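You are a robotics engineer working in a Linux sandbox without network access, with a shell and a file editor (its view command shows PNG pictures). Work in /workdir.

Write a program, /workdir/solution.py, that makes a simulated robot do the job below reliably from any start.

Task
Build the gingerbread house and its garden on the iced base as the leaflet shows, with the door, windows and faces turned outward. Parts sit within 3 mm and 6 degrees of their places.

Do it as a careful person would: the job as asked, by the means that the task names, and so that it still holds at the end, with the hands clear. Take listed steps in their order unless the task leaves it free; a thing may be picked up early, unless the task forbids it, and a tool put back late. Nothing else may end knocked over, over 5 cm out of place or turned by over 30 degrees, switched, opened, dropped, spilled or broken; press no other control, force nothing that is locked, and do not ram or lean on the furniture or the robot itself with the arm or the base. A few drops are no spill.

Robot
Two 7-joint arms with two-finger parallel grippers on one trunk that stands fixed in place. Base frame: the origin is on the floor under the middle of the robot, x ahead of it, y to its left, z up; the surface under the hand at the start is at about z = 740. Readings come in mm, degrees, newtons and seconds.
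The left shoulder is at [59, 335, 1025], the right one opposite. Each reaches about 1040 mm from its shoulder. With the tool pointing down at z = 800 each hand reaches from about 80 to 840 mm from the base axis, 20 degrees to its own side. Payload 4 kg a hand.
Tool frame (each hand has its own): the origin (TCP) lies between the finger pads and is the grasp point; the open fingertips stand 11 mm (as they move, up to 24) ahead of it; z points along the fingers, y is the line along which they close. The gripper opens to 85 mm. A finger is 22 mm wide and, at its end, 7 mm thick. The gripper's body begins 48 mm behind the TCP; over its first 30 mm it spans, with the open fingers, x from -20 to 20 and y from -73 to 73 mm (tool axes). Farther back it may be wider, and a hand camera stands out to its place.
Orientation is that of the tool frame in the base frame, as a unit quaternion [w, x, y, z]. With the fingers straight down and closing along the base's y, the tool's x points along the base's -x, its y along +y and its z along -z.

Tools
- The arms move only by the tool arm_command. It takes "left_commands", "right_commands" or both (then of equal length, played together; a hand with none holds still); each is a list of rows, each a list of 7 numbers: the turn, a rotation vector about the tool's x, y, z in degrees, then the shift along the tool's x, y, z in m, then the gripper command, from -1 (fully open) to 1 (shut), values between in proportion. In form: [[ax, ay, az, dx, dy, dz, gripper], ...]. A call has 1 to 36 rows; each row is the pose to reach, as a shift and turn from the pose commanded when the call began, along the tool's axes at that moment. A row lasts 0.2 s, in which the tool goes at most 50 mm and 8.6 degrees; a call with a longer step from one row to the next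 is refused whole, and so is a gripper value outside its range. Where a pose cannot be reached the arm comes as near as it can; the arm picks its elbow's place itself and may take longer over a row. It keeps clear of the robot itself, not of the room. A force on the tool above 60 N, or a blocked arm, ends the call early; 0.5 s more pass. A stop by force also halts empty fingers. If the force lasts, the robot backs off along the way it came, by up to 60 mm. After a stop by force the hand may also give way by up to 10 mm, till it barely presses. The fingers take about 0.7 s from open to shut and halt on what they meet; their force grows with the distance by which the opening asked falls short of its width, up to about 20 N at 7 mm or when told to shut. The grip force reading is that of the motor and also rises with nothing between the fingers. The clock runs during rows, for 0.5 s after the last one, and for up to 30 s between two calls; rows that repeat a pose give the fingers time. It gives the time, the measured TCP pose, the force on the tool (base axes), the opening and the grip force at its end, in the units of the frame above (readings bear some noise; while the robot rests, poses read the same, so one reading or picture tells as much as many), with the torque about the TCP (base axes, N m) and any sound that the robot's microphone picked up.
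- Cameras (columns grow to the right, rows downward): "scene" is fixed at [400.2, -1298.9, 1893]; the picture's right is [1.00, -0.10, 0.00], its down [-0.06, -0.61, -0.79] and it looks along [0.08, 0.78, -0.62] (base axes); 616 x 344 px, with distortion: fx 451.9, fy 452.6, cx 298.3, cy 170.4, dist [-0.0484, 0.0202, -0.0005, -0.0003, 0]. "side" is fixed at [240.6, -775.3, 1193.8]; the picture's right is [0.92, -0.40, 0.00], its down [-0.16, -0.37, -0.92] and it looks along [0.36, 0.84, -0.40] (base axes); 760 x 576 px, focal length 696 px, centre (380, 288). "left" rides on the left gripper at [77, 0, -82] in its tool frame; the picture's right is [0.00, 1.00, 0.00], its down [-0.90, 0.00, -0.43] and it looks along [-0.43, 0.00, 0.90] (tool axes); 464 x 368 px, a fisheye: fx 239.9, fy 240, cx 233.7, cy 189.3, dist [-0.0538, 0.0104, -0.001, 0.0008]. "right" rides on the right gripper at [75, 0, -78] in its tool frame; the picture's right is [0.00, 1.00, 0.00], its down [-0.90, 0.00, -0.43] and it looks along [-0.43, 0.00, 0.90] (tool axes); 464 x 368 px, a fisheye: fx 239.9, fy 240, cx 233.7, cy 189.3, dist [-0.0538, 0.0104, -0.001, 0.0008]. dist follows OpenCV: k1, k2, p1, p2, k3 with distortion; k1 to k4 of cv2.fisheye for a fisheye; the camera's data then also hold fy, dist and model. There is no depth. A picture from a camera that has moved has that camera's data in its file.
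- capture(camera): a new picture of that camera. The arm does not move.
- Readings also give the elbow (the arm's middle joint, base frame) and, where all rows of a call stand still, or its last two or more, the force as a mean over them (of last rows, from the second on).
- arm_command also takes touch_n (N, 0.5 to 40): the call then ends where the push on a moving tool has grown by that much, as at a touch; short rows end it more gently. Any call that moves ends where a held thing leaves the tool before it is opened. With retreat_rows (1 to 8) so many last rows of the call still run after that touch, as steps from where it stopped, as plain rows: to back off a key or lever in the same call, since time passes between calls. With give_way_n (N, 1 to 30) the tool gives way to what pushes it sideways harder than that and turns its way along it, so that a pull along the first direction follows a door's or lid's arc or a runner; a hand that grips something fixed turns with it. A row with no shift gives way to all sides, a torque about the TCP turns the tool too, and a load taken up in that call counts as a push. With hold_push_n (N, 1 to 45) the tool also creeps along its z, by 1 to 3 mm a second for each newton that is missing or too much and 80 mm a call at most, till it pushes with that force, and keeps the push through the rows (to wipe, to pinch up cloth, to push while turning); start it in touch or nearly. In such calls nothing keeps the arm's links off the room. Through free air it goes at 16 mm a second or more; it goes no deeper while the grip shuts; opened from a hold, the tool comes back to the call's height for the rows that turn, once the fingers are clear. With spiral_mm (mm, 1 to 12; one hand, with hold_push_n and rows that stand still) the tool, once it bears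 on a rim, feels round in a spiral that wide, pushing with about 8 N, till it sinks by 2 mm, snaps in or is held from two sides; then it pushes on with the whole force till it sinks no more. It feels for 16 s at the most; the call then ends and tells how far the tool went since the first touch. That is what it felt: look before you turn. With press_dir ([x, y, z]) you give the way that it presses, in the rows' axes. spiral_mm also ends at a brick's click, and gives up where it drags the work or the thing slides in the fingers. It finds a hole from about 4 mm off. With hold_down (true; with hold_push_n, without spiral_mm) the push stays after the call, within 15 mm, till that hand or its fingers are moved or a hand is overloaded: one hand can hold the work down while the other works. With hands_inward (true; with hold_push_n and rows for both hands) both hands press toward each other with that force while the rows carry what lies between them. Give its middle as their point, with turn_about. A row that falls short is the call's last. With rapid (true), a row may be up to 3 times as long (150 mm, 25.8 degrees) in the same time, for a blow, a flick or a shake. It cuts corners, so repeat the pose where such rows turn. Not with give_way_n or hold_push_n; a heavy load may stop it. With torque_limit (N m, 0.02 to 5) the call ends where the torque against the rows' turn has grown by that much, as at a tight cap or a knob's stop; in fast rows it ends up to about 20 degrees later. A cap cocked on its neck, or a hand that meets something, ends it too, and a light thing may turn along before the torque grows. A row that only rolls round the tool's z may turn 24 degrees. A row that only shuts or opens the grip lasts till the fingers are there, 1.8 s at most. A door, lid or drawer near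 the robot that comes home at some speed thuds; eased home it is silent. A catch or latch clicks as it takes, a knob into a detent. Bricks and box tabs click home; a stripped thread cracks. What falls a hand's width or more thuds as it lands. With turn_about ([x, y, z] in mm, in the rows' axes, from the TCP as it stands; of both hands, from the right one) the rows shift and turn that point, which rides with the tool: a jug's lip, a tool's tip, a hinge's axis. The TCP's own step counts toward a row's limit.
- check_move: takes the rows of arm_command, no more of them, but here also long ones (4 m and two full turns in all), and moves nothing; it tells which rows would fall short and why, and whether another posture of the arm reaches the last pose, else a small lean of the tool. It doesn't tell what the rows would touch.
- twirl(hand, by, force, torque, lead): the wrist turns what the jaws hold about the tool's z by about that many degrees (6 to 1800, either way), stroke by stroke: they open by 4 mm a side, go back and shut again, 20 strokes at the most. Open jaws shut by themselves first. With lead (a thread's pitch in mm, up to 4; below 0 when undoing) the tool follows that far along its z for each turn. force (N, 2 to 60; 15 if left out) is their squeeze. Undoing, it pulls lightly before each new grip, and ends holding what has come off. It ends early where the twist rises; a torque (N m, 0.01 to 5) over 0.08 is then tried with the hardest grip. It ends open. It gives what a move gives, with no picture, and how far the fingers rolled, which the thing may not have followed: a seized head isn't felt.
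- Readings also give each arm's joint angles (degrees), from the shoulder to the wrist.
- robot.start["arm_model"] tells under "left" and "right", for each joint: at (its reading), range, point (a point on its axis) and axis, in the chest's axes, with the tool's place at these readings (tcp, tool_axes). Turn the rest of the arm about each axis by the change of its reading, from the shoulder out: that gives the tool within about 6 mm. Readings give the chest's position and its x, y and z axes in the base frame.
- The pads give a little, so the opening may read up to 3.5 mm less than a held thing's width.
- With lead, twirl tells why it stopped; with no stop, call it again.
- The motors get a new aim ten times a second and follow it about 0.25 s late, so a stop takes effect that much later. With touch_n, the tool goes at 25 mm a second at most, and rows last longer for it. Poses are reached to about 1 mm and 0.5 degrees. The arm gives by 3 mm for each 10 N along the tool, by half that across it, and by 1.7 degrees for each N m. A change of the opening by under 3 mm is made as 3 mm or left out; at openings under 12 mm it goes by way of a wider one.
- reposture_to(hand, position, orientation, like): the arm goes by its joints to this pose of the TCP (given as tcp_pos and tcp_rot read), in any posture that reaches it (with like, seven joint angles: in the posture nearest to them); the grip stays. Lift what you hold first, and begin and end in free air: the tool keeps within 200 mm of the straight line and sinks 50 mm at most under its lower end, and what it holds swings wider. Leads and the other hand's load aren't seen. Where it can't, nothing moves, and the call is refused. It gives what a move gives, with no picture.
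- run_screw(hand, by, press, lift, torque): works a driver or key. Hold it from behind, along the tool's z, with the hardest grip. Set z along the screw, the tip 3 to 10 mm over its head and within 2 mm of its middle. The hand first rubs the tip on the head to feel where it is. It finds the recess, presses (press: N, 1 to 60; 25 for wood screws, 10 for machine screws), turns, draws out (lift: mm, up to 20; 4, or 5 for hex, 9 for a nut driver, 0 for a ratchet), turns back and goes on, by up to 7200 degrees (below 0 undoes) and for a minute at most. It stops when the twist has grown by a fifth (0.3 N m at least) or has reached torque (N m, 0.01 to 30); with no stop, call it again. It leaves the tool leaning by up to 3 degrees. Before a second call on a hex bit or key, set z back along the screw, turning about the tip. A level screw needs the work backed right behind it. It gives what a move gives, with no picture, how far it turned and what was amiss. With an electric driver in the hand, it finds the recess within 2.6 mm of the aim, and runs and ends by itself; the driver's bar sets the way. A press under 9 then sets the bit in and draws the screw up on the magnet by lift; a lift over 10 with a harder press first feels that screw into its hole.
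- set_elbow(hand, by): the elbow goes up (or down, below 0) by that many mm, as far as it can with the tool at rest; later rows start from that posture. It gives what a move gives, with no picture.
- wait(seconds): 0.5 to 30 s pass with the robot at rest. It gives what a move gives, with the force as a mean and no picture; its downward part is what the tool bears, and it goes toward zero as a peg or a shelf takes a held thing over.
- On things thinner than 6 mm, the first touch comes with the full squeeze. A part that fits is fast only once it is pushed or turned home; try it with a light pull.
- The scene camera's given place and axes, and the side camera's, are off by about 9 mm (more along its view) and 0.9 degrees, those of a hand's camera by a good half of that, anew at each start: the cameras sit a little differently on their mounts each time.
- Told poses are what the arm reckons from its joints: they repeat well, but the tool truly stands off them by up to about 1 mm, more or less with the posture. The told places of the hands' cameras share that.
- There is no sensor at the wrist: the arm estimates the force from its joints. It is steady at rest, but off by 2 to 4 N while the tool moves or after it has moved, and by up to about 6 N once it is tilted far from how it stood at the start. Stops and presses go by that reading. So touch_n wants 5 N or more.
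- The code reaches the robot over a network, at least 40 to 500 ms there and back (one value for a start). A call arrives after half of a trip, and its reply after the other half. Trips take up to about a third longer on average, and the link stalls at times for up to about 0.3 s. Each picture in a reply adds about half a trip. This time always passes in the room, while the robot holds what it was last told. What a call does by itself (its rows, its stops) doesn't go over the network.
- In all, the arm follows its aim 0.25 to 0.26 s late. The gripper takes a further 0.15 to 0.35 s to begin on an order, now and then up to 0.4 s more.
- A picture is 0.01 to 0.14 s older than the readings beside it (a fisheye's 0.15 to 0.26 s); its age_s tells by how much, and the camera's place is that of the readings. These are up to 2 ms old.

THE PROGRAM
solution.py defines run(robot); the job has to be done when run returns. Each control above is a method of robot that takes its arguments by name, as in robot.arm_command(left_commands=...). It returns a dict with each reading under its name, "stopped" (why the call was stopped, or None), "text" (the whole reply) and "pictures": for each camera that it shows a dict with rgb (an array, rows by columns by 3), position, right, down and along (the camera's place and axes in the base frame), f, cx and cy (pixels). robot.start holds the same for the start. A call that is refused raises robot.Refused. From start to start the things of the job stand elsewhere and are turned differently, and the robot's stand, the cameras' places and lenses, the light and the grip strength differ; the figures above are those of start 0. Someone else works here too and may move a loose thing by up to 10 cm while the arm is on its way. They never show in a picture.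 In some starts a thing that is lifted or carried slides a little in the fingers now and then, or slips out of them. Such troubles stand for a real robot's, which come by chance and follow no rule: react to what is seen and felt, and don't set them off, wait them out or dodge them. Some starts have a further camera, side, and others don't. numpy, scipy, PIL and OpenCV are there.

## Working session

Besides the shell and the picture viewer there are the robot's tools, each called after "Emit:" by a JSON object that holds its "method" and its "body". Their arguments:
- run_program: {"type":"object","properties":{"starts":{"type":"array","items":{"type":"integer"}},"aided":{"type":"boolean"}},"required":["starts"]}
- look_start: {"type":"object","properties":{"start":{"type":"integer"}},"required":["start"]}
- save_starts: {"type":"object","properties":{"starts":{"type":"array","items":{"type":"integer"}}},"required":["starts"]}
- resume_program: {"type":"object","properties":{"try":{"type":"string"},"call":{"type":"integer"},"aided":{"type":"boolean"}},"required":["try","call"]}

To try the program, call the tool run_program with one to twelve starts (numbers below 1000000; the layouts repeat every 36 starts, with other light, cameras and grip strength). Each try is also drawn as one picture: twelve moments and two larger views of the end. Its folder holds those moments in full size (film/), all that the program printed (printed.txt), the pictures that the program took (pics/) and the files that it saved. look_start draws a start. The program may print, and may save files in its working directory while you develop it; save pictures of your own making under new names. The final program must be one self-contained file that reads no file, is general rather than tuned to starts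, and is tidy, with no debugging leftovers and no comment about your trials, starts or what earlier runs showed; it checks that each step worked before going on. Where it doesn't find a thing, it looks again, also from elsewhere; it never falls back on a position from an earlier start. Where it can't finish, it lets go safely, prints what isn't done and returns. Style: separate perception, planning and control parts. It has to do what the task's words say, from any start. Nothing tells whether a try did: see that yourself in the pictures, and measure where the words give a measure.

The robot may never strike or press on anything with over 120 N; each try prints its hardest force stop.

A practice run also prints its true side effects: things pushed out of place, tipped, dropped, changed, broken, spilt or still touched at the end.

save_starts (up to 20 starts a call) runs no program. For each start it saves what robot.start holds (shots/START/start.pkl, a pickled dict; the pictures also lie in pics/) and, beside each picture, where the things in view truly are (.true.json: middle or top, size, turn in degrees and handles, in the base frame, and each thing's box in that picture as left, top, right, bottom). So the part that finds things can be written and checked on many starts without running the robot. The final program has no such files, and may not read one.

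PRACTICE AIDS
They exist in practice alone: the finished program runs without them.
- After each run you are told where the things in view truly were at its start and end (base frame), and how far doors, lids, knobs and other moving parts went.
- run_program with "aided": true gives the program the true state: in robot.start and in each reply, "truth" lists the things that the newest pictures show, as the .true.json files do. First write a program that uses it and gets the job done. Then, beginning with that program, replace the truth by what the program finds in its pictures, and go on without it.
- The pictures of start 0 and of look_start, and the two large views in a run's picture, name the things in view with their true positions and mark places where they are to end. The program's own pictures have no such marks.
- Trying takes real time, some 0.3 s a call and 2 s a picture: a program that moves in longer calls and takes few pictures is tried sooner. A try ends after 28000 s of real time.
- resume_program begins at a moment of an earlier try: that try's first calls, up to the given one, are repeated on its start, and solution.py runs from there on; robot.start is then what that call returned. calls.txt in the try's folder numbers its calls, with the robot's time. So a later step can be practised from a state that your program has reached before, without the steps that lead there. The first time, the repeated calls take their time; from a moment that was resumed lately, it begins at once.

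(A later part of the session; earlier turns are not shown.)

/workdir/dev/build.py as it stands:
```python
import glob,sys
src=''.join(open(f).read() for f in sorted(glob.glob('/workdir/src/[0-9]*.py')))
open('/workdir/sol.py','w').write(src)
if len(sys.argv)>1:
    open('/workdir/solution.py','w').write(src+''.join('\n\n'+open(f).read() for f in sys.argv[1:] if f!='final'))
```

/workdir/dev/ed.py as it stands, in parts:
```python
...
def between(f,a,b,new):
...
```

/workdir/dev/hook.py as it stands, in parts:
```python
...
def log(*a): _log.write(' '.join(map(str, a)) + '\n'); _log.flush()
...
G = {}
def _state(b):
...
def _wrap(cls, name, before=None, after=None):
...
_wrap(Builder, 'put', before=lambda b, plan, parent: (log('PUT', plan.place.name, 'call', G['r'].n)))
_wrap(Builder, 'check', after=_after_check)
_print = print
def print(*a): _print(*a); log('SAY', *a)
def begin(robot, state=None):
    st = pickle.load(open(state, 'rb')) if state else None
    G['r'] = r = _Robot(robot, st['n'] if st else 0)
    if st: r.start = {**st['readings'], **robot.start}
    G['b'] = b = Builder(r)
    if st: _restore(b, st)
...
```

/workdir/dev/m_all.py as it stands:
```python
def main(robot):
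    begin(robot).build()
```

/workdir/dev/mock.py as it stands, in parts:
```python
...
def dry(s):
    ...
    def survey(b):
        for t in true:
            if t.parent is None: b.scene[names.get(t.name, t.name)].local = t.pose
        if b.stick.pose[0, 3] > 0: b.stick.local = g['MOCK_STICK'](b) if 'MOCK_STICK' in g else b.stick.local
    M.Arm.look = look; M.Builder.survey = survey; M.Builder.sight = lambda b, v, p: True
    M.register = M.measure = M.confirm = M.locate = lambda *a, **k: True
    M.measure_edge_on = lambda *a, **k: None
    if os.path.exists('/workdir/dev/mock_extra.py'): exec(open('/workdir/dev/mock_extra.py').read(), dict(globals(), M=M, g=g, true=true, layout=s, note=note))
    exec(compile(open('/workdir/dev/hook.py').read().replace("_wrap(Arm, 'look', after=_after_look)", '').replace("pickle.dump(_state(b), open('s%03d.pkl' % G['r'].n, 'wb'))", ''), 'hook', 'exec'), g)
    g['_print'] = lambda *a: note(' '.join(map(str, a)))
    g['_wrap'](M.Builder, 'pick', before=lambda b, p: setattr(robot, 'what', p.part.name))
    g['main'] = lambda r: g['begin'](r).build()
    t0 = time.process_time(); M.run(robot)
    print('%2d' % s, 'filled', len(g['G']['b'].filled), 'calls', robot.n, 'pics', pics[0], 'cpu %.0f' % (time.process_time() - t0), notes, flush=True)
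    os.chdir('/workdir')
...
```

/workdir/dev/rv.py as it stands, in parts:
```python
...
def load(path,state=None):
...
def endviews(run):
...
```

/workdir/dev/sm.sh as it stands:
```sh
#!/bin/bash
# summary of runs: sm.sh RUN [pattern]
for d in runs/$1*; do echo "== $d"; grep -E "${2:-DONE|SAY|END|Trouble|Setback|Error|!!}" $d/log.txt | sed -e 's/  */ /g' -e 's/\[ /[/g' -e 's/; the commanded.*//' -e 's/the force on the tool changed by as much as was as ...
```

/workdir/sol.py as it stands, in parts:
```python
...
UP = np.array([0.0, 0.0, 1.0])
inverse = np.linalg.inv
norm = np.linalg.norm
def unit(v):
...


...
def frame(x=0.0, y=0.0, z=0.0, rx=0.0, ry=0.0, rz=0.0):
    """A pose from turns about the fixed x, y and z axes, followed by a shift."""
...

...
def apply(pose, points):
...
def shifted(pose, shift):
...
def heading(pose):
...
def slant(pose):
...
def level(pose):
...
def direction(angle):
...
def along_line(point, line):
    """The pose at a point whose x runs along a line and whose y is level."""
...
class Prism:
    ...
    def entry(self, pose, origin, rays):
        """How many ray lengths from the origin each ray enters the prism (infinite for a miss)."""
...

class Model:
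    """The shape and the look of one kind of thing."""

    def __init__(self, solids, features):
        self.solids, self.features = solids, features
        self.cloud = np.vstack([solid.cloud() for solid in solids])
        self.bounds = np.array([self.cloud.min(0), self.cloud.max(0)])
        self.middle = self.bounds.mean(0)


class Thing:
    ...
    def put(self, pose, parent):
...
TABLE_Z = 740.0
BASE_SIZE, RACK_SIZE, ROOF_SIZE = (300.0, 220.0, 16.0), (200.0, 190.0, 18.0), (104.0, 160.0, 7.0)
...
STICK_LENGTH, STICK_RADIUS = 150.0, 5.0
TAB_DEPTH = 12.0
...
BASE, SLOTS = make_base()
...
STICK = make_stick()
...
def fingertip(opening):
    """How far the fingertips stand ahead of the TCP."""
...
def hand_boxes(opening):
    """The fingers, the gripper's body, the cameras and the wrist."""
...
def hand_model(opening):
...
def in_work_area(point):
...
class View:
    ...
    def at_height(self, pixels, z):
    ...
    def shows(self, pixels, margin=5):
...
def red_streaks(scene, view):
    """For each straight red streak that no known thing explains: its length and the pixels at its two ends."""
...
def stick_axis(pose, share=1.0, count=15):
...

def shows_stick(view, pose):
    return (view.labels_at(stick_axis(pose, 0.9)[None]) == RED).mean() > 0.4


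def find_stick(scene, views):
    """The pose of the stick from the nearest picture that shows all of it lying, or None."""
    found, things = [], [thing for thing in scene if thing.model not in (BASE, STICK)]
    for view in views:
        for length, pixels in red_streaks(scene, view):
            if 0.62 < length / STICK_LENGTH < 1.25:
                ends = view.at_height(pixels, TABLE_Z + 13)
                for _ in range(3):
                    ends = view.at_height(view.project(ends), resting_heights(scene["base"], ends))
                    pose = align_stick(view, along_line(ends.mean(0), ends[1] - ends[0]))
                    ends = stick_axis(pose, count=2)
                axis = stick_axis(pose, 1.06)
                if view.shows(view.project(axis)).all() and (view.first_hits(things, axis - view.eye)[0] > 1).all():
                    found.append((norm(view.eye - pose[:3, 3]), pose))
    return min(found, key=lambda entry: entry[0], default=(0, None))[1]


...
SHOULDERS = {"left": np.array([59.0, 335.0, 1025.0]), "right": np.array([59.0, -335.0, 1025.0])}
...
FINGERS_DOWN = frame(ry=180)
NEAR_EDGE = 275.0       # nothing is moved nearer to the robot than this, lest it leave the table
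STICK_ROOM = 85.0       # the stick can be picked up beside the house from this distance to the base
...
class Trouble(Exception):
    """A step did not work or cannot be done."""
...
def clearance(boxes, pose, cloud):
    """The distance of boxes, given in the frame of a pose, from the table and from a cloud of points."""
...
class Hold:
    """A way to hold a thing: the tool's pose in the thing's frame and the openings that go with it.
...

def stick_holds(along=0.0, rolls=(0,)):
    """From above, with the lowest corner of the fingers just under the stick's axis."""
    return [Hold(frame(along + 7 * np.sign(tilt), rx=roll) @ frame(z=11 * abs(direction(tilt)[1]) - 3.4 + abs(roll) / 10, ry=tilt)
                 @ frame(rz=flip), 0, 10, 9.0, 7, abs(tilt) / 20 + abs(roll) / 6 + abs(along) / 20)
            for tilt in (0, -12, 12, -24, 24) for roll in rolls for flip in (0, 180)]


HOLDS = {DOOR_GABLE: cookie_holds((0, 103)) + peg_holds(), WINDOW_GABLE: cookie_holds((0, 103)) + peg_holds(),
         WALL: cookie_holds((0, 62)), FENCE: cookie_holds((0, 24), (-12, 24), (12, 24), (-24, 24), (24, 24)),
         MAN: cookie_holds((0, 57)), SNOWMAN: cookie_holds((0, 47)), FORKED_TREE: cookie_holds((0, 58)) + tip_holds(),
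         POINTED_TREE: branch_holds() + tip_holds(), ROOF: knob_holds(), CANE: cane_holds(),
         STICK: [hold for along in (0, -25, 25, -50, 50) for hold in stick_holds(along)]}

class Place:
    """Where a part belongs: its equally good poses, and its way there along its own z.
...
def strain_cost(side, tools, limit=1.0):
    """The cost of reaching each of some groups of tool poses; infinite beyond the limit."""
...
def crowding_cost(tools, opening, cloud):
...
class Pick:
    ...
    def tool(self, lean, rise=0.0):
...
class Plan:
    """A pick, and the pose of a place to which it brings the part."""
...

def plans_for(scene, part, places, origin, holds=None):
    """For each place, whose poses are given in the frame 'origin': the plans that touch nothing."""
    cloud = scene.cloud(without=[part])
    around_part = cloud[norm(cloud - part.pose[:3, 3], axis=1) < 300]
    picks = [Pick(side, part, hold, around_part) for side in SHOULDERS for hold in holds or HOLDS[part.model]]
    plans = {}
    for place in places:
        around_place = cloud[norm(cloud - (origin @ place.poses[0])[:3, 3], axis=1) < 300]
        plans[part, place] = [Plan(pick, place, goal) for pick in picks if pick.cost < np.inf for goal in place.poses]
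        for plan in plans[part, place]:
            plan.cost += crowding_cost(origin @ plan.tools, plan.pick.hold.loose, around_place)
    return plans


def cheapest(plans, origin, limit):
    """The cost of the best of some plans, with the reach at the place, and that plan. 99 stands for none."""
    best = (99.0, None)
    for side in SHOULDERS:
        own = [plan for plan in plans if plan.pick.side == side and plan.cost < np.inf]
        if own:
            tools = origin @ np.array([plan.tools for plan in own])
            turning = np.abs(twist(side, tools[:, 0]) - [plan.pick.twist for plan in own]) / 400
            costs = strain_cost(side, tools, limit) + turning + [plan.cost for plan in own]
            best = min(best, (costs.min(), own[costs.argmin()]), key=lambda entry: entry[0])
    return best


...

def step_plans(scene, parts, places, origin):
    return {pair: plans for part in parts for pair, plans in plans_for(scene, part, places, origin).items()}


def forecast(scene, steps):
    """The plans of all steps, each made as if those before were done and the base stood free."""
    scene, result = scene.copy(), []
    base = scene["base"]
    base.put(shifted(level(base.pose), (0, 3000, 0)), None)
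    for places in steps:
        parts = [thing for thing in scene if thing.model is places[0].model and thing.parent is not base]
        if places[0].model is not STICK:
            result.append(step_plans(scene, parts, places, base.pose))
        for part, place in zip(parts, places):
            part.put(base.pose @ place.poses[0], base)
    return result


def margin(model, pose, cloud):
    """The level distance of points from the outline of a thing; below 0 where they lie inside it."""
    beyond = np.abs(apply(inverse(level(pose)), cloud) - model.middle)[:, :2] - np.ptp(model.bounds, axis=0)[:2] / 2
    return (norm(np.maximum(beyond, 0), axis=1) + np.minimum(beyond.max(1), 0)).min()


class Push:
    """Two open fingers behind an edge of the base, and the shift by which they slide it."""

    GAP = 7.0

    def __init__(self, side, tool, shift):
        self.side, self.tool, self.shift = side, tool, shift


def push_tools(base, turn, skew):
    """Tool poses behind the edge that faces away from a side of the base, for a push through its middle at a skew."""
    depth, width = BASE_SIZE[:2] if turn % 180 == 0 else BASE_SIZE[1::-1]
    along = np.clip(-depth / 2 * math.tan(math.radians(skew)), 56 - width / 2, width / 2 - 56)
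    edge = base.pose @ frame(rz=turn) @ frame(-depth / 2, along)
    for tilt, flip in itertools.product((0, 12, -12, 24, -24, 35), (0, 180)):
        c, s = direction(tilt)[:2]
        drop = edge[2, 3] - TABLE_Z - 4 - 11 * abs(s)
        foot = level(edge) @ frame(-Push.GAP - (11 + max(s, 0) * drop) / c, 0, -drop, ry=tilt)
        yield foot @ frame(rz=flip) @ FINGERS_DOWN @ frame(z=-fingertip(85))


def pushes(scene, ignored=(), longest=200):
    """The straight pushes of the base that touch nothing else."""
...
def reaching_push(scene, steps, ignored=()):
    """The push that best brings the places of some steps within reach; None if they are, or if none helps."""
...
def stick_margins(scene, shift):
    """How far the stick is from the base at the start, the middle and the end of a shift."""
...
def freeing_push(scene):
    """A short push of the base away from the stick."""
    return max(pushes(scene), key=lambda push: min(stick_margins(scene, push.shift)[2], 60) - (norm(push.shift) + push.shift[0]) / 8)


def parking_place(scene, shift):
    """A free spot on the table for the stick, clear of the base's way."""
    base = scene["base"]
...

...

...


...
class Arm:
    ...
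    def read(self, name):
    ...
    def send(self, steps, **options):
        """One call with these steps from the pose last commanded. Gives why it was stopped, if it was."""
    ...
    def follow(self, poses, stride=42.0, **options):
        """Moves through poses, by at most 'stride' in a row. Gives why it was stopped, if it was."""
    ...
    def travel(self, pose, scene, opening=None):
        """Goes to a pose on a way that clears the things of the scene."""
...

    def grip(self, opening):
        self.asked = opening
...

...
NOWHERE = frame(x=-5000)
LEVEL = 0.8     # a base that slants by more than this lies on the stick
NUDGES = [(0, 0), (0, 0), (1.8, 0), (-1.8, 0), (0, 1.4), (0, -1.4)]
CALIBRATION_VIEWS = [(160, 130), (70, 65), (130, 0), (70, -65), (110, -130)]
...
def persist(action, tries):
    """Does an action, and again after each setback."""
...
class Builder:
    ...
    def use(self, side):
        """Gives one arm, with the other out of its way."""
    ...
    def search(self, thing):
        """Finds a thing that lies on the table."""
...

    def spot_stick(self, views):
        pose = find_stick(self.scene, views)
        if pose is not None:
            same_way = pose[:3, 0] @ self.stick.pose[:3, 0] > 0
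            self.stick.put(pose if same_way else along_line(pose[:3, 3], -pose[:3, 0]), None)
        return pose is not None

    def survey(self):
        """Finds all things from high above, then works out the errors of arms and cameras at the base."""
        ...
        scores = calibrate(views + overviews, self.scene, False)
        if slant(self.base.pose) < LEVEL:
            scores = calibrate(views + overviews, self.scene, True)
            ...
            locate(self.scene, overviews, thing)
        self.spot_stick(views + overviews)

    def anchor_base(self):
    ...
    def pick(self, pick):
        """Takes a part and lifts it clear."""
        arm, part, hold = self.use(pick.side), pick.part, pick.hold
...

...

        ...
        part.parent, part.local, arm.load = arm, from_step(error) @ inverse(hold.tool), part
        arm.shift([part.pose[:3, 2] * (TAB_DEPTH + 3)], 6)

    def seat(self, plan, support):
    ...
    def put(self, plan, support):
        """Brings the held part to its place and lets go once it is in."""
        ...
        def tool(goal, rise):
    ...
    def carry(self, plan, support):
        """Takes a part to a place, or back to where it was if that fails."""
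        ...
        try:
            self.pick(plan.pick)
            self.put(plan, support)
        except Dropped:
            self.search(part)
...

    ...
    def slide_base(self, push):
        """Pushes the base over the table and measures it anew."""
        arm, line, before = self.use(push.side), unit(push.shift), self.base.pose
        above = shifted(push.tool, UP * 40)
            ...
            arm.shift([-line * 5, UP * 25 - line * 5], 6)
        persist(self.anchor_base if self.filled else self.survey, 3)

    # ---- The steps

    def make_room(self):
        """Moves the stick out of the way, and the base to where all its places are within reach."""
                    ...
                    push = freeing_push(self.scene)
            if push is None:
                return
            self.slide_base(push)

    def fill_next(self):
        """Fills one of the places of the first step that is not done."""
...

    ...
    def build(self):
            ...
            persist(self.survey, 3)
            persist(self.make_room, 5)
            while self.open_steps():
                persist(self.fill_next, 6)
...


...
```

View /workdir/v/a.png

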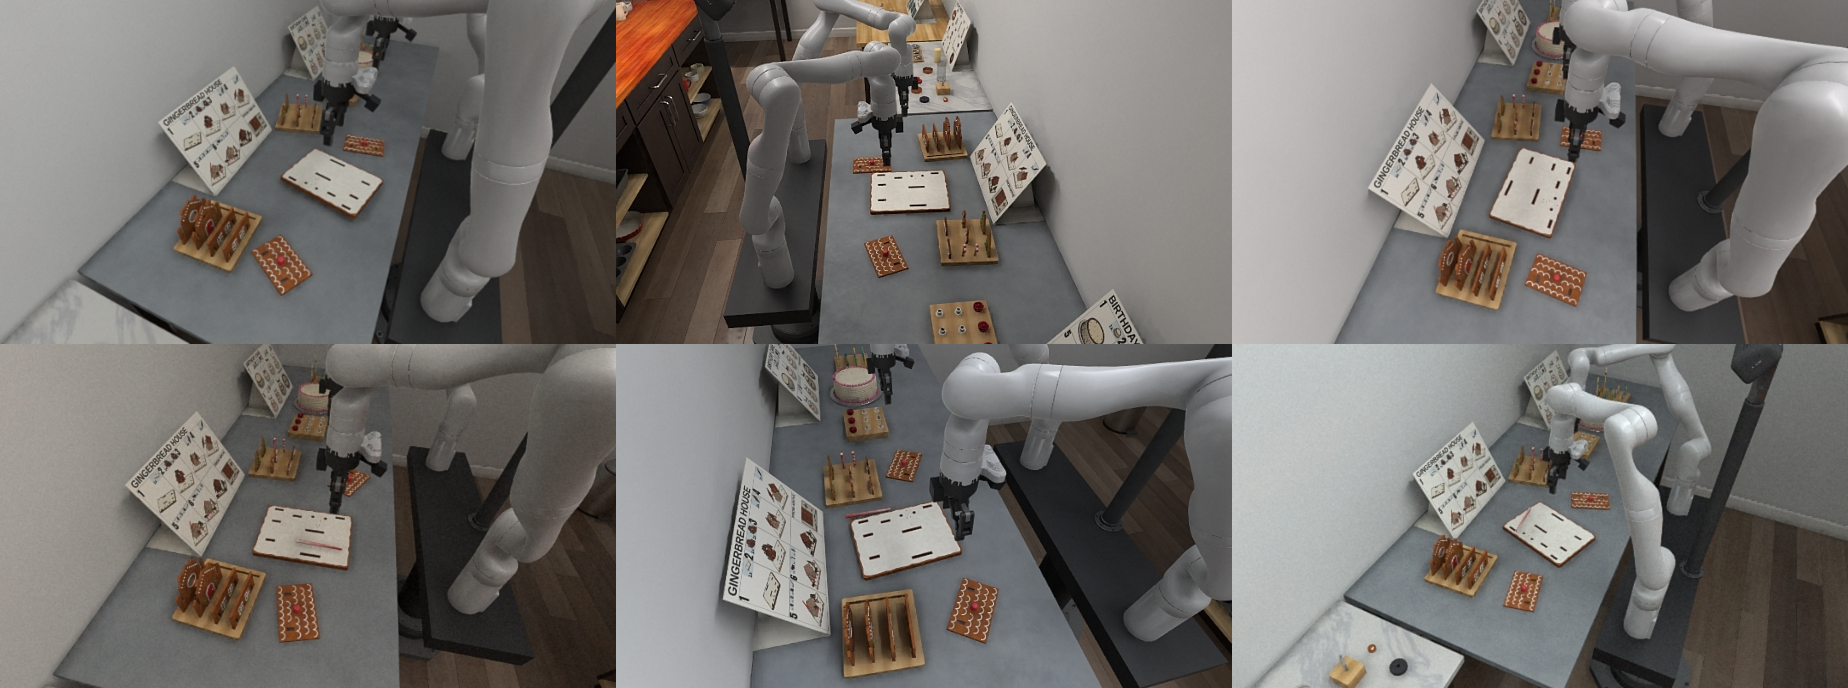

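```bash
cd /workdir; cat > dev/ed9.py <<'E'
from dev.ed import sub, between
# margin belongs to geometry
between(4,"def margin(model","class Push:","")
sub(1,'''class Model:
''','''def margin(model, pose, cloud):
    """The level distance of points from the outline of a thing; below 0 where they lie inside it."""
    beyond = np.abs(apply(inverse(level(pose)), cloud) - model.middle)[:, :2] - np.ptp(model.bounds, axis=0)[:2] / 2
    return (norm(np.maximum(beyond, 0), axis=1) + np.minimum(beyond.max(1), 0)).min()


class Model:
''')
sub(6,"LEVEL = 0.8     # a base that slants by more than this lies on the stick\n","")
sub(3,'''def find_stick(scene, views):
    """The pose of the stick from the nearest picture that shows all of it lying, or None."""
''','''def lies_on_stick(base):
    return slant(base.pose) > 0.8


def find_stick_end(scene, views):
    """The pose of the stick under the base, with its x toward the end that shows; None if no end does."""
    base, found = scene["base"], []
    for view in views:
        for length, pixels in red_streaks(scene, view):
            ends = view.at_height(pixels, TABLE_Z + STICK_RADIUS)
            margins = [margin(BASE, base.pose, end[None]) for end in ends]
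            inner, outer = ends[np.argsort(margins)]
            if -25 < min(margins) < 20 < max(margins) and length < STICK_LENGTH and view.shows(pixels, 15).all():
                pose = along_line(outer - unit(outer - inner) * STICK_LENGTH / 2, outer - inner)
                found.append((norm(view.eye - outer) / length, pose))
    return min(found, key=lambda entry: entry[0], default=(0, None))[1]


def find_stick(scene, views):
    """The pose of the stick from the nearest picture that shows all of it lying, or None."""
''')
between(3,"def shows_stick(","def lies_on_stick(","")
sub(6,"if slant(self.base.pose) < LEVEL:","if not lies_on_stick(self.base):")
between(6,"    def spot_stick(","    def survey(",'''    def spot_stick(self, views):
        pose = (find_stick_end if lies_on_stick(self.base) else find_stick)(self.scene, views)
        if pose is not None:
            same_way = lies_on_stick(self.base) or pose[:3, 0] @ self.stick.pose[:3, 0] > 0
            self.stick.put(pose if same_way else along_line(pose[:3, 3], -pose[:3, 0]), None)
        return pose is not None

''')
sub(6,'''        self.spot_stick(views + overviews)
''','''        self.stick.put(NOWHERE, None)
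        self.spot_stick(views + overviews)
''')
sub(4,"0, 10, 9.0, 7,","0, 10, 7.2, 7,")
between(4,"def stick_holds(","HOLDS = {",'''def stick_holds(*spots):
    """From above, with the lowest corner of the fingers just under the stick's axis."""
    return [Hold(frame(x + 7 * np.sign(tilt), 0, 11 * abs(direction(tilt)[1]) - 3.4, ry=tilt) @ frame(rz=flip),
                 0, 10, 7.2, 7, abs(tilt) / 20 + abs(x) / 20)
            for x in spots for tilt in (0, -12, 12, -24, 24) for flip in (0, 180)]


''')
sub(4,"         STICK: [hold for along in (0, -25, 25, -50, 50) for hold in stick_holds(along)]}","         STICK: stick_holds(0, -25, 25, -50, 50)}")
between(4,"def parking_place(",None,'''def downhill(base):
    return unit(base.pose[:3, 2] * (1, 1, 0))


def baring_push(scene, count):
    """A push of the base along the stick under it, to bare an end; to and fro while none shows."""
    stick, down = scene["peppermint stick"].pose, downhill(scene["base"])
    along = np.cross(UP, down) * math.copysign(1, down[1]) * (-1) ** count
    line = 0.6 * down + (-stick[:3, 0] if in_work_area(stick[:3, 3]) else along)
    return max(pushes(scene), key=lambda push: push.shift @ line, default=None)


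def pinning_tools(base):
    """Tool poses in which two open fingers stand on the low edge of the base."""
    turn = max(range(0, 360, 90), key=lambda turn: -direction(heading(base.pose) + turn) @ downhill(base))
    depth, width = base_sides(turn)
    return [base.pose @ frame(rz=turn) @ frame(10 - depth / 2 - 11 * np.sign(tilt), along, 11 * abs(direction(tilt)[1]), ry=tilt)
            @ frame(rz=flip) @ FINGERS_DOWN @ frame(z=-fingertip(85))
            for along in (56 - width / 2, 0, width / 2 - 56) for tilt in (0, 15, -15) for flip in (0, 180)]


def drawing_out(scene):
    """How one hand can draw the stick from under the base while the other holds the base down; None if it cannot.

    Gives the pick, its shifts and the pose of the other hand.
    """
    base, stick = scene["base"], scene["peppermint stick"]
    line, axis, options = stick.pose[:3, 0], stick_axis(stick.pose), [(np.inf, None)]
    length = next(length for length in itertools.count(20, 5) if margin(BASE, base.pose, axis + line * length) > 20)
    shifts = [line * length * share + UP * min(length * share / 3, 14) for share in (0.3, 0.6, 1.0)]
    cloud, others = scene.cloud(without=[stick]), scene.cloud(without=[stick, base])
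    for side, other in itertools.permutations(SHOULDERS):
        for pick in (Pick(side, stick, hold, cloud) for hold in stick_holds(64)):
            if pick.cost < np.inf:
                way = np.array([shifted(pick.tool(0), shift) for shift in shifts])
                cost = pick.cost + strain_cost(side, way) + crowding_cost(way, 10, others)
                hand = np.vstack([apply(pose, hand_model(24).cloud) for pose in (pick.tool(0), way[-1])])
                for pin in pinning_tools(base):
                    crossed = (pin[1, 3] - way[0, 1, 3]) * np.sign(SHOULDERS[side][1])
                    if crossed < 0 and clearance(hand_boxes(85), pin, hand) > 15:
                        pinning = strain_cost(other, pin[None]) + crowding_cost([pin], 85, others) - norm(pin[:3, 3] - way[0, :3, 3]) / 200
                        options.append((cost + pinning, (pick, shifts, pin)))
    return min(options, key=lambda option: option[0])[1]


def parking_places(scene, shift):
    """Free spots on the table for the stick, clear of the base's way, the best first."""
    base = scene["base"]
    cloud = np.vstack([scene.cloud(without=[scene["peppermint stick"]])[::2]]
                      + [apply(shifted(base.pose, shift * share), BASE.cloud[::3]) for share in (0.5, 1)])

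    def worth(spot):
        from_base = min(margin(BASE, shifted(base.pose, step), stick_axis(spot)) for step in (0, shift))
        return min(margin(STICK, spot, cloud), 45) + min(from_base, STICK_ROOM + 10) - norm(spot[:2, 3] - (480, 0)) / 30

    spots = [frame(x, y, TABLE_Z + STICK_RADIUS, rz=turn) for x in range(340, 741, 25) for y in range(-400, 401, 40)
             for turn in (0, 45, 90, 135)]
    spots = sorted((spot for spot in spots if stick_axis(spot)[:, 0].min() > NEAR_EDGE + 15), key=worth, reverse=True)
    return [Place("free spot", STICK, [spot, spot @ frame(rz=180)], 20, 3, (), frame(z=0.5)) for spot in spots[:40]]


def parking_plan(scene, shift, picks):
    """The plan that brings the stick to the best free spot with one of some picks, or None."""
    for place in parking_places(scene, shift):
        if plan := cheapest([Plan(pick, place, goal) for pick in picks for goal in place.poses], np.eye(4), 0.95)[1]:
            return plan
    return None

''')
sub(4,'''def push_tools(base, turn, skew):''','''def base_sides(turn):
    """The size of the base along and across a direction of its own."""
    return BASE_SIZE[:2] if turn % 180 == 0 else BASE_SIZE[1::-1]


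def push_tools(base, turn, skew):''')
sub(4,"depth, width = BASE_SIZE[:2] if turn % 180 == 0 else BASE_SIZE[1::-1]","depth, width = base_sides(turn)")
between(4,"def plans_for(","def cheapest(",'''def picks_for(scene, part):
    """The ways to take a part that touch nothing else."""
    cloud = scene.cloud(without=[part])
    cloud = cloud[norm(cloud - part.pose[:3, 3], axis=1) < 300]
    picks = (Pick(side, part, hold, cloud) for side in SHOULDERS for hold in HOLDS[part.model])
    return [pick for pick in picks if pick.cost < np.inf]


def step_plans(scene, parts, places, origin):
    """The plans for each pair of a part and a place, whose poses are given in the frame 'origin'."""
    plans = {}
    for part in parts:
        cloud, picks = scene.cloud(without=[part]), picks_for(scene, part)
        for place in places:
            near = cloud[norm(cloud - (origin @ place.poses[0])[:3, 3], axis=1) < 300]
            plans[part, place] = [Plan(pick, place, goal) for pick in picks for goal in place.poses]
            for plan in plans[part, place]:
                plan.cost += crowding_cost(origin @ plan.tools, plan.pick.hold.loose, near)
    return plans


''')
between(4,"def step_plans(scene, parts, places, origin):\n    return","def forecast(","")
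sub(4,'''- (norm(push.shift) + push.shift[0]) / 8)''','''- (norm(push.shift) + push.shift[0]) / 8,
               default=None)''')
sub(6,'''        """Takes a part and lifts it clear."""''','''        """Takes hold of a part."""''')
sub(6,'''        arm.shift([part.pose[:3, 2] * (TAB_DEPTH + 3)], 6)
''','')
sub(6,'''            self.pick(plan.pick)
''','''            self.pick(plan.pick)
            arm.shift([part.pose[:3, 2] * (TAB_DEPTH + 3)], 6)
''')
between(6,"    def make_room(","    def fill_next(",'''    def draw_out(self, pick, shifts, pin):
        """Draws the stick from under the base, which the other hand holds down, and lays it aside."""
        arm = self.arms[pick.side]
        self.pick(pick)
        try:
            arm.other.travel(shifted(pin, UP * 30), self.scene, 85.0)
            arm.other.follow([shifted(pin, UP * 5)], 5)
            arm.other.press(18.0)
            arm.shift(shifts, 5)
        finally:
            arm.other.shift([UP * 40], 8)
        plan = parking_plan(self.scene, np.zeros(3), [pick])
        if plan is None:
            raise Trouble("there is no room for the stick")
        self.put(plan, None)

    # ---- The steps

    def level_base(self):
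        """Gets the stick from under the base, if it lies there."""
        for count in range(8):
            if not lies_on_stick(self.base):
                return
            if in_work_area(self.stick.pose[:3, 3]) and (way := drawing_out(self.scene)):
                try:
                    self.draw_out(*way)
                finally:
                    persist(self.survey, 3)
            else:
                self.slide_base(baring_push(self.scene, count))
        raise Trouble("the stick cannot be got from under the base")

    def make_room(self):
        """Moves the stick out of the way, and the base to where all its places are within reach."""
        for _ in range(5):
            if not in_work_area(self.stick.pose[:3, 3]):
                self.search(self.stick)
            push = reaching_push(self.scene, self.steps, [self.stick])
            shift = push.shift if push else np.zeros(3)
            if min(stick_margins(self.scene, shift)) < STICK_ROOM:
                if plan := parking_plan(self.scene, shift, picks_for(self.scene, self.stick)):
                    self.carry(plan, None)
                elif stick_margins(self.scene, shift)[2] < 30:
                    push = freeing_push(self.scene)
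            if push is None:
                return
            self.slide_base(push)

''')
sub(6,'''        persist(self.anchor_base if self.filled else self.survey, 3)

    # ---- The steps

''','''        persist(self.anchor_base if self.filled else self.survey, 3)

''')
sub(6,'''        arm, line, before = self.use(push.side)''','''        if push is None:
            raise Trouble("the base cannot be moved")
        arm, line, before = self.use(push.side)''')
sub(6,'''            persist(self.make_room, 5)
''','''            persist(self.level_base, 4)
            persist(self.make_room, 5)
''')
sub(5,'''    def grip(self, opening):''','''    def press(self, force):
        """Creeps along the fingers until they bear with a force, and keeps it until the next move."""
        self.send([np.zeros(6)] * 12, hold_push_n=force, hold_down=True)
        self.aim = self.told

    def grip(self, opening):''')
E
python -m dev.ed9 && python dev/build.py && cat > dev/t36.py <<'E'
from dev.rv import *
import time
for d,lo in (('runs/041_start12',40),('runs/041_start0',40)):
    st=pickle.load(open(d+'/end.pkl','rb')); b,vs=endviews(d); vs=[v for v in vs if int(v.tag[1:])>lo]
    for v in vs:
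        p=find_stick_end(b.scene,[v])
        if p is not None: print(v.tag,p[:3,3].round(),round(heading(p),1))
    print(b.spot_stick(vs), b.stick.pose[:3,3].round())
    t=time.time()
    if b.stick.pose[0,3]>0:
        pick,sh,pin=drawing_out(b.scene); print(pick.side,pick.tool(0)[:3,3].round(),np.round(sh),pin[:3,3].round(),round(slant(pin@FINGERS_DOWN)),time.time()-t)
        pl=parking_plan(b.scene,np.zeros(3),[pick]); print(pl.goal[:3,3],time.time()-t)
    for c in (0,1): p=baring_push(b.scene,c); print(p.side,p.shift.round())
E
python -m dev.t36
```

```text
v041 [540.  70. 745.] 8.5
v044 [541.  71. 745.] 8.5
v048 [528.  69. 745.] 10.7
v052 [545.  71. 745.] 9.4
v055 [531.  69. 745.] 10.2
v057 [546.  71. 745.] 9.7
v059 [541.  71. 745.] 8.7
True [546.  71. 745.]
left [609.  82. 766.] [[25.  4.  8.]
 [50.  9. 14.]
 [84. 14. 14.]] [327.  57. 768.] 18 0.17961454391479492
[640.   0. 745.] 2.370558261871338
left [-23. -68.   0.]
left [-23. -68.   0.]
False [-5000.     0.     0.]
right [-168.    8.    0.]
left [24. -1.  0.]
```

```bash
cd /workdir; (python -m dev.mock 8 > /tmp/m1.txt 2>&1 &) ; python -m dev.mock 28 > /tmp/m2.txt 2>&1; cat /tmp/m1.txt /tmp/m2.txt | cut -c1-250; python - <<'E'
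s=open('dev/hook.py').read()
if 'slide_base' not in s:
    s=s.replace("_wrap(Builder, 'check', after=_after_check)","""_wrap(Builder, 'check', after=_after_check)
def _mark(what):
    def f(b, *a):
        pickle.dump(_state(b), open('s%03d.pkl' % G['r'].n, 'wb')); log(what, 'call', G['r'].n, *[(x.side, x.shift.round()) for x in a if isinstance(x, Push)])
    return f
_wrap(Builder, 'slide_base', before=_mark('PUSH'))
_wrap(Builder, 'draw_out', before=_mark('DRAW'))
_wrap(globals(), 'find_stick_end', after=lambda r, scene, views: log('  stick end', None if r is None else (r[:3, 3], round(heading(r), 1))))""")
    open('dev/hook.py','w').write(s)
E
python dev/build.py dev/hook.py dev/m_all.py && python -c "import solution"
```

```text
Traceback (most recent call last):
  File "/workdir/dev/mock.py", line 52, in <module>
    for s in sys.argv[1:]: dry(int(s))
                           ~~~^^^^^^^^
  File "/workdir/dev/mock.py", line 43, in dry
    if os.path.exists('/workdir/dev/mock_extra.py'): exec(open('/workdir/dev/mock_extra.py').read(), dict(globals(), M=M, g=g, true=true, layout=s, note=note))
                                                     ~~~~^^^^^^^^^^^^^^^^^^^^^^^^^^^^^^^^^^^^^^^^^^^^^^^^^^^^^^^^^^^^^^^^^^^^^^^^^^^^^^^^^^^^^^^^^^^^^^^^^^^^^^
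  File "<string>", line 16, in <module>
AttributeError: module 'm' has no attribute 'parking_place'. Did you mean: 'parking_places'?
Traceback (most recent call last):
  File "/workdir/dev/mock.py", line 52, in <module>
    for s in sys.argv[1:]: dry(int(s))
                           ~~~^^^^^^^^
  File "/workdir/dev/mock.py", line 43, in dry
    if os.path.exists('/workdir/dev/mock_extra.py'): exec(open('/workdir/dev/mock_extra.py').read(), dict(globals(), M=M, g=g, true=true, layout=s, note=note))
                                                     ~~~~^^^^^^^^^^^^^^^^^^^^^^^^^^^^^^^^^^^^^^^^^^^^^^^^^^^^^^^^^^^^^^^^^^^^^^^^^^^^^^^^^^^^^^^^^^^^^^^^^^^^^^
  File "<string>", line 16, in <module>
AttributeError: module 'm' has no attribute 'parking_place'. Did you mean: 'parking_places'?
```

Emit:
{"method": "run_program", "body": {"starts": [12,20,4], "aided": true}}

```text
start 12: the program ran to its end; ended at 727 s after 302 calls; force stops 0; side effects: none; picture: runs/043_start12/film.png
truly, at the start (base frame, mm): iced gingerbread base middle [554.0, 72.0, 756.0], turned -99.0 degrees; gingerbread wall middle [598.0, 386.0, 783.0], turned -92.0 degrees; gingerbread wall middle [646.0, 384.0, 783.0], turned -92.0 degrees; gingerbread door gable middle [694.0, 382.0, 813.0], turned -92.0 degrees; gingerbread window gable middle [742.0, 380.0, 813.0], turned -92.0 degrees; gingerbread fence middle [618.0, -201.0, 770.0], turned -83.0 degrees; gingerbread fence middle [631.0, -304.0, 770.0], turned -83.0 degrees; gingerbread man middle [680.0, -175.0, 787.0], turned -83.0 degrees; snowman cookie middle [689.0, -249.0, 781.0], turned -83.0 degrees; forked tree cookie middle [747.0, -185.0, 790.0], turned -83.0 degrees; pointed tree cookie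 middle [760.0, -288.0, 794.0], turned -83.0 degrees; gingerbread roof middle [434.0, 357.0, 753.0], turned -101.0 degrees; candy cane middle [679.0, -331.0, 784.0], turned -83.0 degrees; gingerbread roof middle [417.0, -205.0, 753.0], turned -88.0 degrees; candy cane middle [719.0, -326.0, 784.0], turned -83.0 degrees; garden cookie rack middle [689.0, -244.0, 749.0], turned -83.0 degrees
truly, at the end (base frame, mm): iced gingerbread base middle [410.0, 134.0, 754.0], turned -99.0 degrees; gingerbread wall middle [598.0, 386.0, 783.0], turned -92.0 degrees; gingerbread wall middle [646.0, 384.0, 783.0], turned -92.0 degrees; gingerbread door gable middle [694.0, 382.0, 813.0], turned -92.0 degrees; gingerbread window gable middle [742.0, 380.0, 813.0], turned -92.0 degrees; gingerbread fence middle [618.0, -201.0, 770.0], turned -83.0 degrees; gingerbread fence middle [631.0, -304.0, 770.0], turned -83.0 degrees; gingerbread man middle [680.0, -175.0, 787.0], turned -83.0 degrees; snowman cookie middle [689.0, -249.0, 781.0], turned -83.0 degrees; forked tree cookie middle [747.0, -185.0, 790.0], turned -83.0 degrees; pointed tree cookie middle [760.0, -288.0, 794.0], turned -83.0 degrees; gingerbread roof middle [434.0, 357.0, 753.0], turned -101.0 degrees; candy cane middle [679.0, -331.0, 784.0], turned -83.0 degrees; gingerbread roof middle [417.0, -205.0, 753.0], turned -88.0 degrees; candy cane middle [719.0, -326.0, 784.0], turned -83.0 degrees; peppermint stick middle [467.0, 65.0, 745.0], turned 101.0 degrees
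Stopped: the stick cannot be got from under the base. Not done: door gable, window gable, right wall, left wall, right roof, left roof, gingerbread man, snowman, forked tree, peppermint stick, right fence, left fence, right cane, left cane, pointed tree.

start 20: the program ran to its end; ended at 497 s after 185 calls; force stops 0; side effects: none; picture: runs/043_start20/film.png
truly, at the start (base frame, mm): iced gingerbread base middle [469.0, 29.0, 755.0], turned -176.0 degrees; gingerbread wall middle [625.0, 292.0, 783.0], turned -90.0 degrees; gingerbread wall middle [673.0, 292.0, 783.0], turned -90.0 degrees; gingerbread door gable middle [721.0, 292.0, 813.0], turned -90.0 degrees; gingerbread window gable middle [769.0, 292.0, 813.0], turned -90.0 degrees; gingerbread fence middle [632.0, -253.0, 770.0], turned -90.0 degrees; gingerbread fence middle [632.0, -357.0, 770.0], turned -90.0 degrees; gingerbread man middle [697.0, -235.0, 787.0], turned -90.0 degrees; snowman cookie middle [697.0, -310.0, 781.0], turned -90.0 degrees; forked tree cookie middle [762.0, -253.0, 790.0], turned -90.0 degrees; pointed tree cookie middle [762.0, -357.0, 794.0], turned -90.0 degrees; gingerbread roof middle [411.0, 217.0, 753.0], turned 90.0 degrees; candy cane middle [677.0, -389.0, 784.0], turned -90.0 degrees; gingerbread roof middle [478.0, -287.0, 753.0], turned -68.0 degrees; candy cane middle [717.0, -389.0, 784.0], turned -90.0 degrees; peppermint stick middle [541.0, -44.0, 745.0], turned -178.0 degrees
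truly, at the end (base frame, mm): iced gingerbread base middle [461.0, 18.0, 754.0], turned 180.0 degrees; gingerbread wall middle [625.0, 292.0, 783.0], turned -90.0 degrees; gingerbread wall middle [673.0, 292.0, 783.0], turned -90.0 degrees; gingerbread door gable middle [721.0, 292.0, 813.0], turned -90.0 degrees; gingerbread window gable middle [769.0, 292.0, 813.0], turned -90.0 degrees; gingerbread fence middle [632.0, -253.0, 770.0], turned -90.0 degrees; gingerbread fence middle [632.0, -357.0, 770.0], turned -90.0 degrees; gingerbread man middle [697.0, -235.0, 787.0], turned -90.0 degrees; snowman cookie middle [697.0, -310.0, 781.0], turned -90.0 degrees; forked tree cookie middle [762.0, -253.0, 790.0], turned -90.0 degrees; pointed tree cookie middle [762.0, -357.0, 794.0], turned -90.0 degrees; gingerbread roof middle [459.0, 248.0, 753.0], turned 89.0 degrees; candy cane middle [677.0, -389.0, 784.0], turned -90.0 degrees; gingerbread roof middle [478.0, -287.0, 753.0], turned -68.0 degrees; candy cane middle [717.0, -389.0, 784.0], turned -90.0 degrees; peppermint stick middle [535.0, -93.0, 745.0], turned 168.0 degrees
Setback: the peppermint stick slipped out of the hand.
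Setback: the peppermint stick slipped out of the hand.
Setback: the peppermint stick slipped out of the hand.
Setback: the peppermint stick slipped out of the hand.
Stopped: the peppermint stick slipped out of the hand. Not done: door gable, window gable, right wall, left wall, right roof, left roof, gingerbread man, snowman, forked tree, peppermint stick, right fence, left fence, right cane, left cane, pointed tree.

start 4: the program ran to its end; ended at 390 s after 169 calls; force stops 0; side effects: none; picture: runs/043_start4/film.png
truly, at the start (base frame, mm): iced gingerbread base middle [507.0, 30.0, 754.0], turned -178.0 degrees; gingerbread wall middle [657.0, 327.0, 783.0], turned -86.0 degrees; gingerbread wall middle [705.0, 330.0, 783.0], turned -86.0 degrees; gingerbread door gable middle [753.0, 334.0, 813.0], turned -86.0 degrees; gingerbread window gable middle [801.0, 338.0, 813.0], turned -86.0 degrees; gingerbread fence middle [640.0, -193.0, 770.0], turned -75.0 degrees; gingerbread fence middle [667.0, -293.0, 770.0], turned -75.0 degrees; gingerbread man middle [698.0, -159.0, 787.0], turned -75.0 degrees; snowman cookie middle [717.0, -231.0, 781.0], turned -75.0 degrees; forked tree cookie middle [766.0, -159.0, 790.0], turned -75.0 degrees; pointed tree cookie middle [792.0, -260.0, 794.0], turned -75.0 degrees; gingerbread roof middle [498.0, 423.0, 753.0], turned -111.0 degrees; candy cane middle [719.0, -313.0, 784.0], turned -75.0 degrees; gingerbread roof middle [485.0, -286.0, 753.0], turned 146.0 degrees; candy cane middle [757.0, -303.0, 784.0], turned -75.0 degrees; peppermint stick middle [481.0, 163.0, 745.0], turned 153.0 degrees
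truly, at the end (base frame, mm): iced gingerbread base middle [507.0, 30.0, 753.0], turned -178.0 degrees; gingerbread wall middle [657.0, 327.0, 783.0], turned -86.0 degrees; gingerbread wall middle [705.0, 330.0, 783.0], turned -86.0 degrees; gingerbread door gable middle [753.0, 334.0, 813.0], turned -86.0 degrees; gingerbread window gable middle [801.0, 338.0, 813.0], turned -86.0 degrees; gingerbread fence middle [640.0, -193.0, 770.0], turned -75.0 degrees; gingerbread fence middle [667.0, -293.0, 770.0], turned -75.0 degrees; gingerbread man middle [698.0, -159.0, 787.0], turned -75.0 degrees; snowman cookie middle [717.0, -231.0, 781.0], turned -75.0 degrees; forked tree cookie middle [766.0, -159.0, 790.0], turned -75.0 degrees; pointed tree cookie middle [792.0, -260.0, 794.0], turned -75.0 degrees; gingerbread roof middle [498.0, 423.0, 753.0], turned -111.0 degrees; candy cane middle [719.0, -313.0, 784.0], turned -75.0 degrees; gingerbread roof middle [485.0, -286.0, 753.0], turned 146.0 degrees; candy cane middle [757.0, -303.0, 784.0], turned -75.0 degrees; peppermint stick middle [497.0, 191.0, 745.0], turned 149.0 degrees
Setback: the peppermint stick slipped out of the hand.
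Setback: the peppermint stick slipped out of the hand.
Setback: the peppermint stick was not in its place.
Setback: the peppermint stick was not in its place.
Stopped: the peppermint stick was not in its place. Not done: door gable, window gable, right wall, left wall, right roof, left roof, gingerbread man, snowman, forked tree, peppermint stick, right fence, left fence, right cane, left cane, pointed tree.
```

```bash
cd /workdir; W=150 dev/sm.sh 043 "DONE|SAY|END|Trouble|Setback|Error|!!|PUSH|DRAW"
```

```text
== runs/043_start12
PUSH call 26 ('left', array([-137., 44., 0.]))
PUSH call 59 ('left', array([-3., 12., 0.]))
PUSH call 93 ('right', array([-2., -12., 0.]))
PUSH call 129 ('left', array([-2., 12., 0.]))
PUSH call 163 ('right', array([-0., -12., 0.]))
PUSH call 198 ('left', array([-4., 11., 0.]))
PUSH call 232 ('right', array([-0., -12., 0.]))
PUSH call 267 ('left', array([-2., 12., 0.]))
SAY Stopped: the stick cannot be got from under the base. Not done: door gable, window gable, right wall, left wall, right roof, left roof, gingerbrea
END sim 727.1 pics 116 cpu 159
== runs/043_start20
DRAW call 26
 !! call 37 arm_command stopped in row 6 (right hand): the held thing left the tool
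SAY Setback: the peppermint stick slipped out of the hand.
DRAW call 67
 !! call 78 arm_command stopped in row 5 (right hand): the held thing left the tool
SAY Setback: the peppermint stick slipped out of the hand.
DRAW call 106
 !! call 117 arm_command stopped in row 10 (right hand): the held thing left the tool
SAY Setback: the peppermint stick slipped out of the hand.
DRAW call 145
 !! call 156 arm_command stopped in row 5 (right hand): the held thing left the tool
SAY Setback: the peppermint stick slipped out of the hand.
SAY Stopped: the peppermint stick slipped out of the hand. Not done: door gable, window gable, right wall, left wall, right roof, left roof, gingerbre
END sim 496.9 pics 65 cpu 83
== runs/043_start4
DRAW call 26
 !! call 37 arm_command stopped in row 9 (left hand): the held thing left the tool
SAY Setback: the peppermint stick slipped out of the hand.
DRAW call 64
 !! call 75 arm_command stopped in row 9 (left hand): the held thing left the tool
SAY Setback: the peppermint stick slipped out of the hand.
DRAW call 102
SAY Setback: the peppermint stick was not in its place.
DRAW call 135
SAY Setback: the peppermint stick was not in its place.
SAY Stopped: the peppermint stick was not in its place. Not done: door gable, window gable, right wall, left wall, right roof, left roof, gingerbread 
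END sim 390.0 pics 66 cpu 87
```

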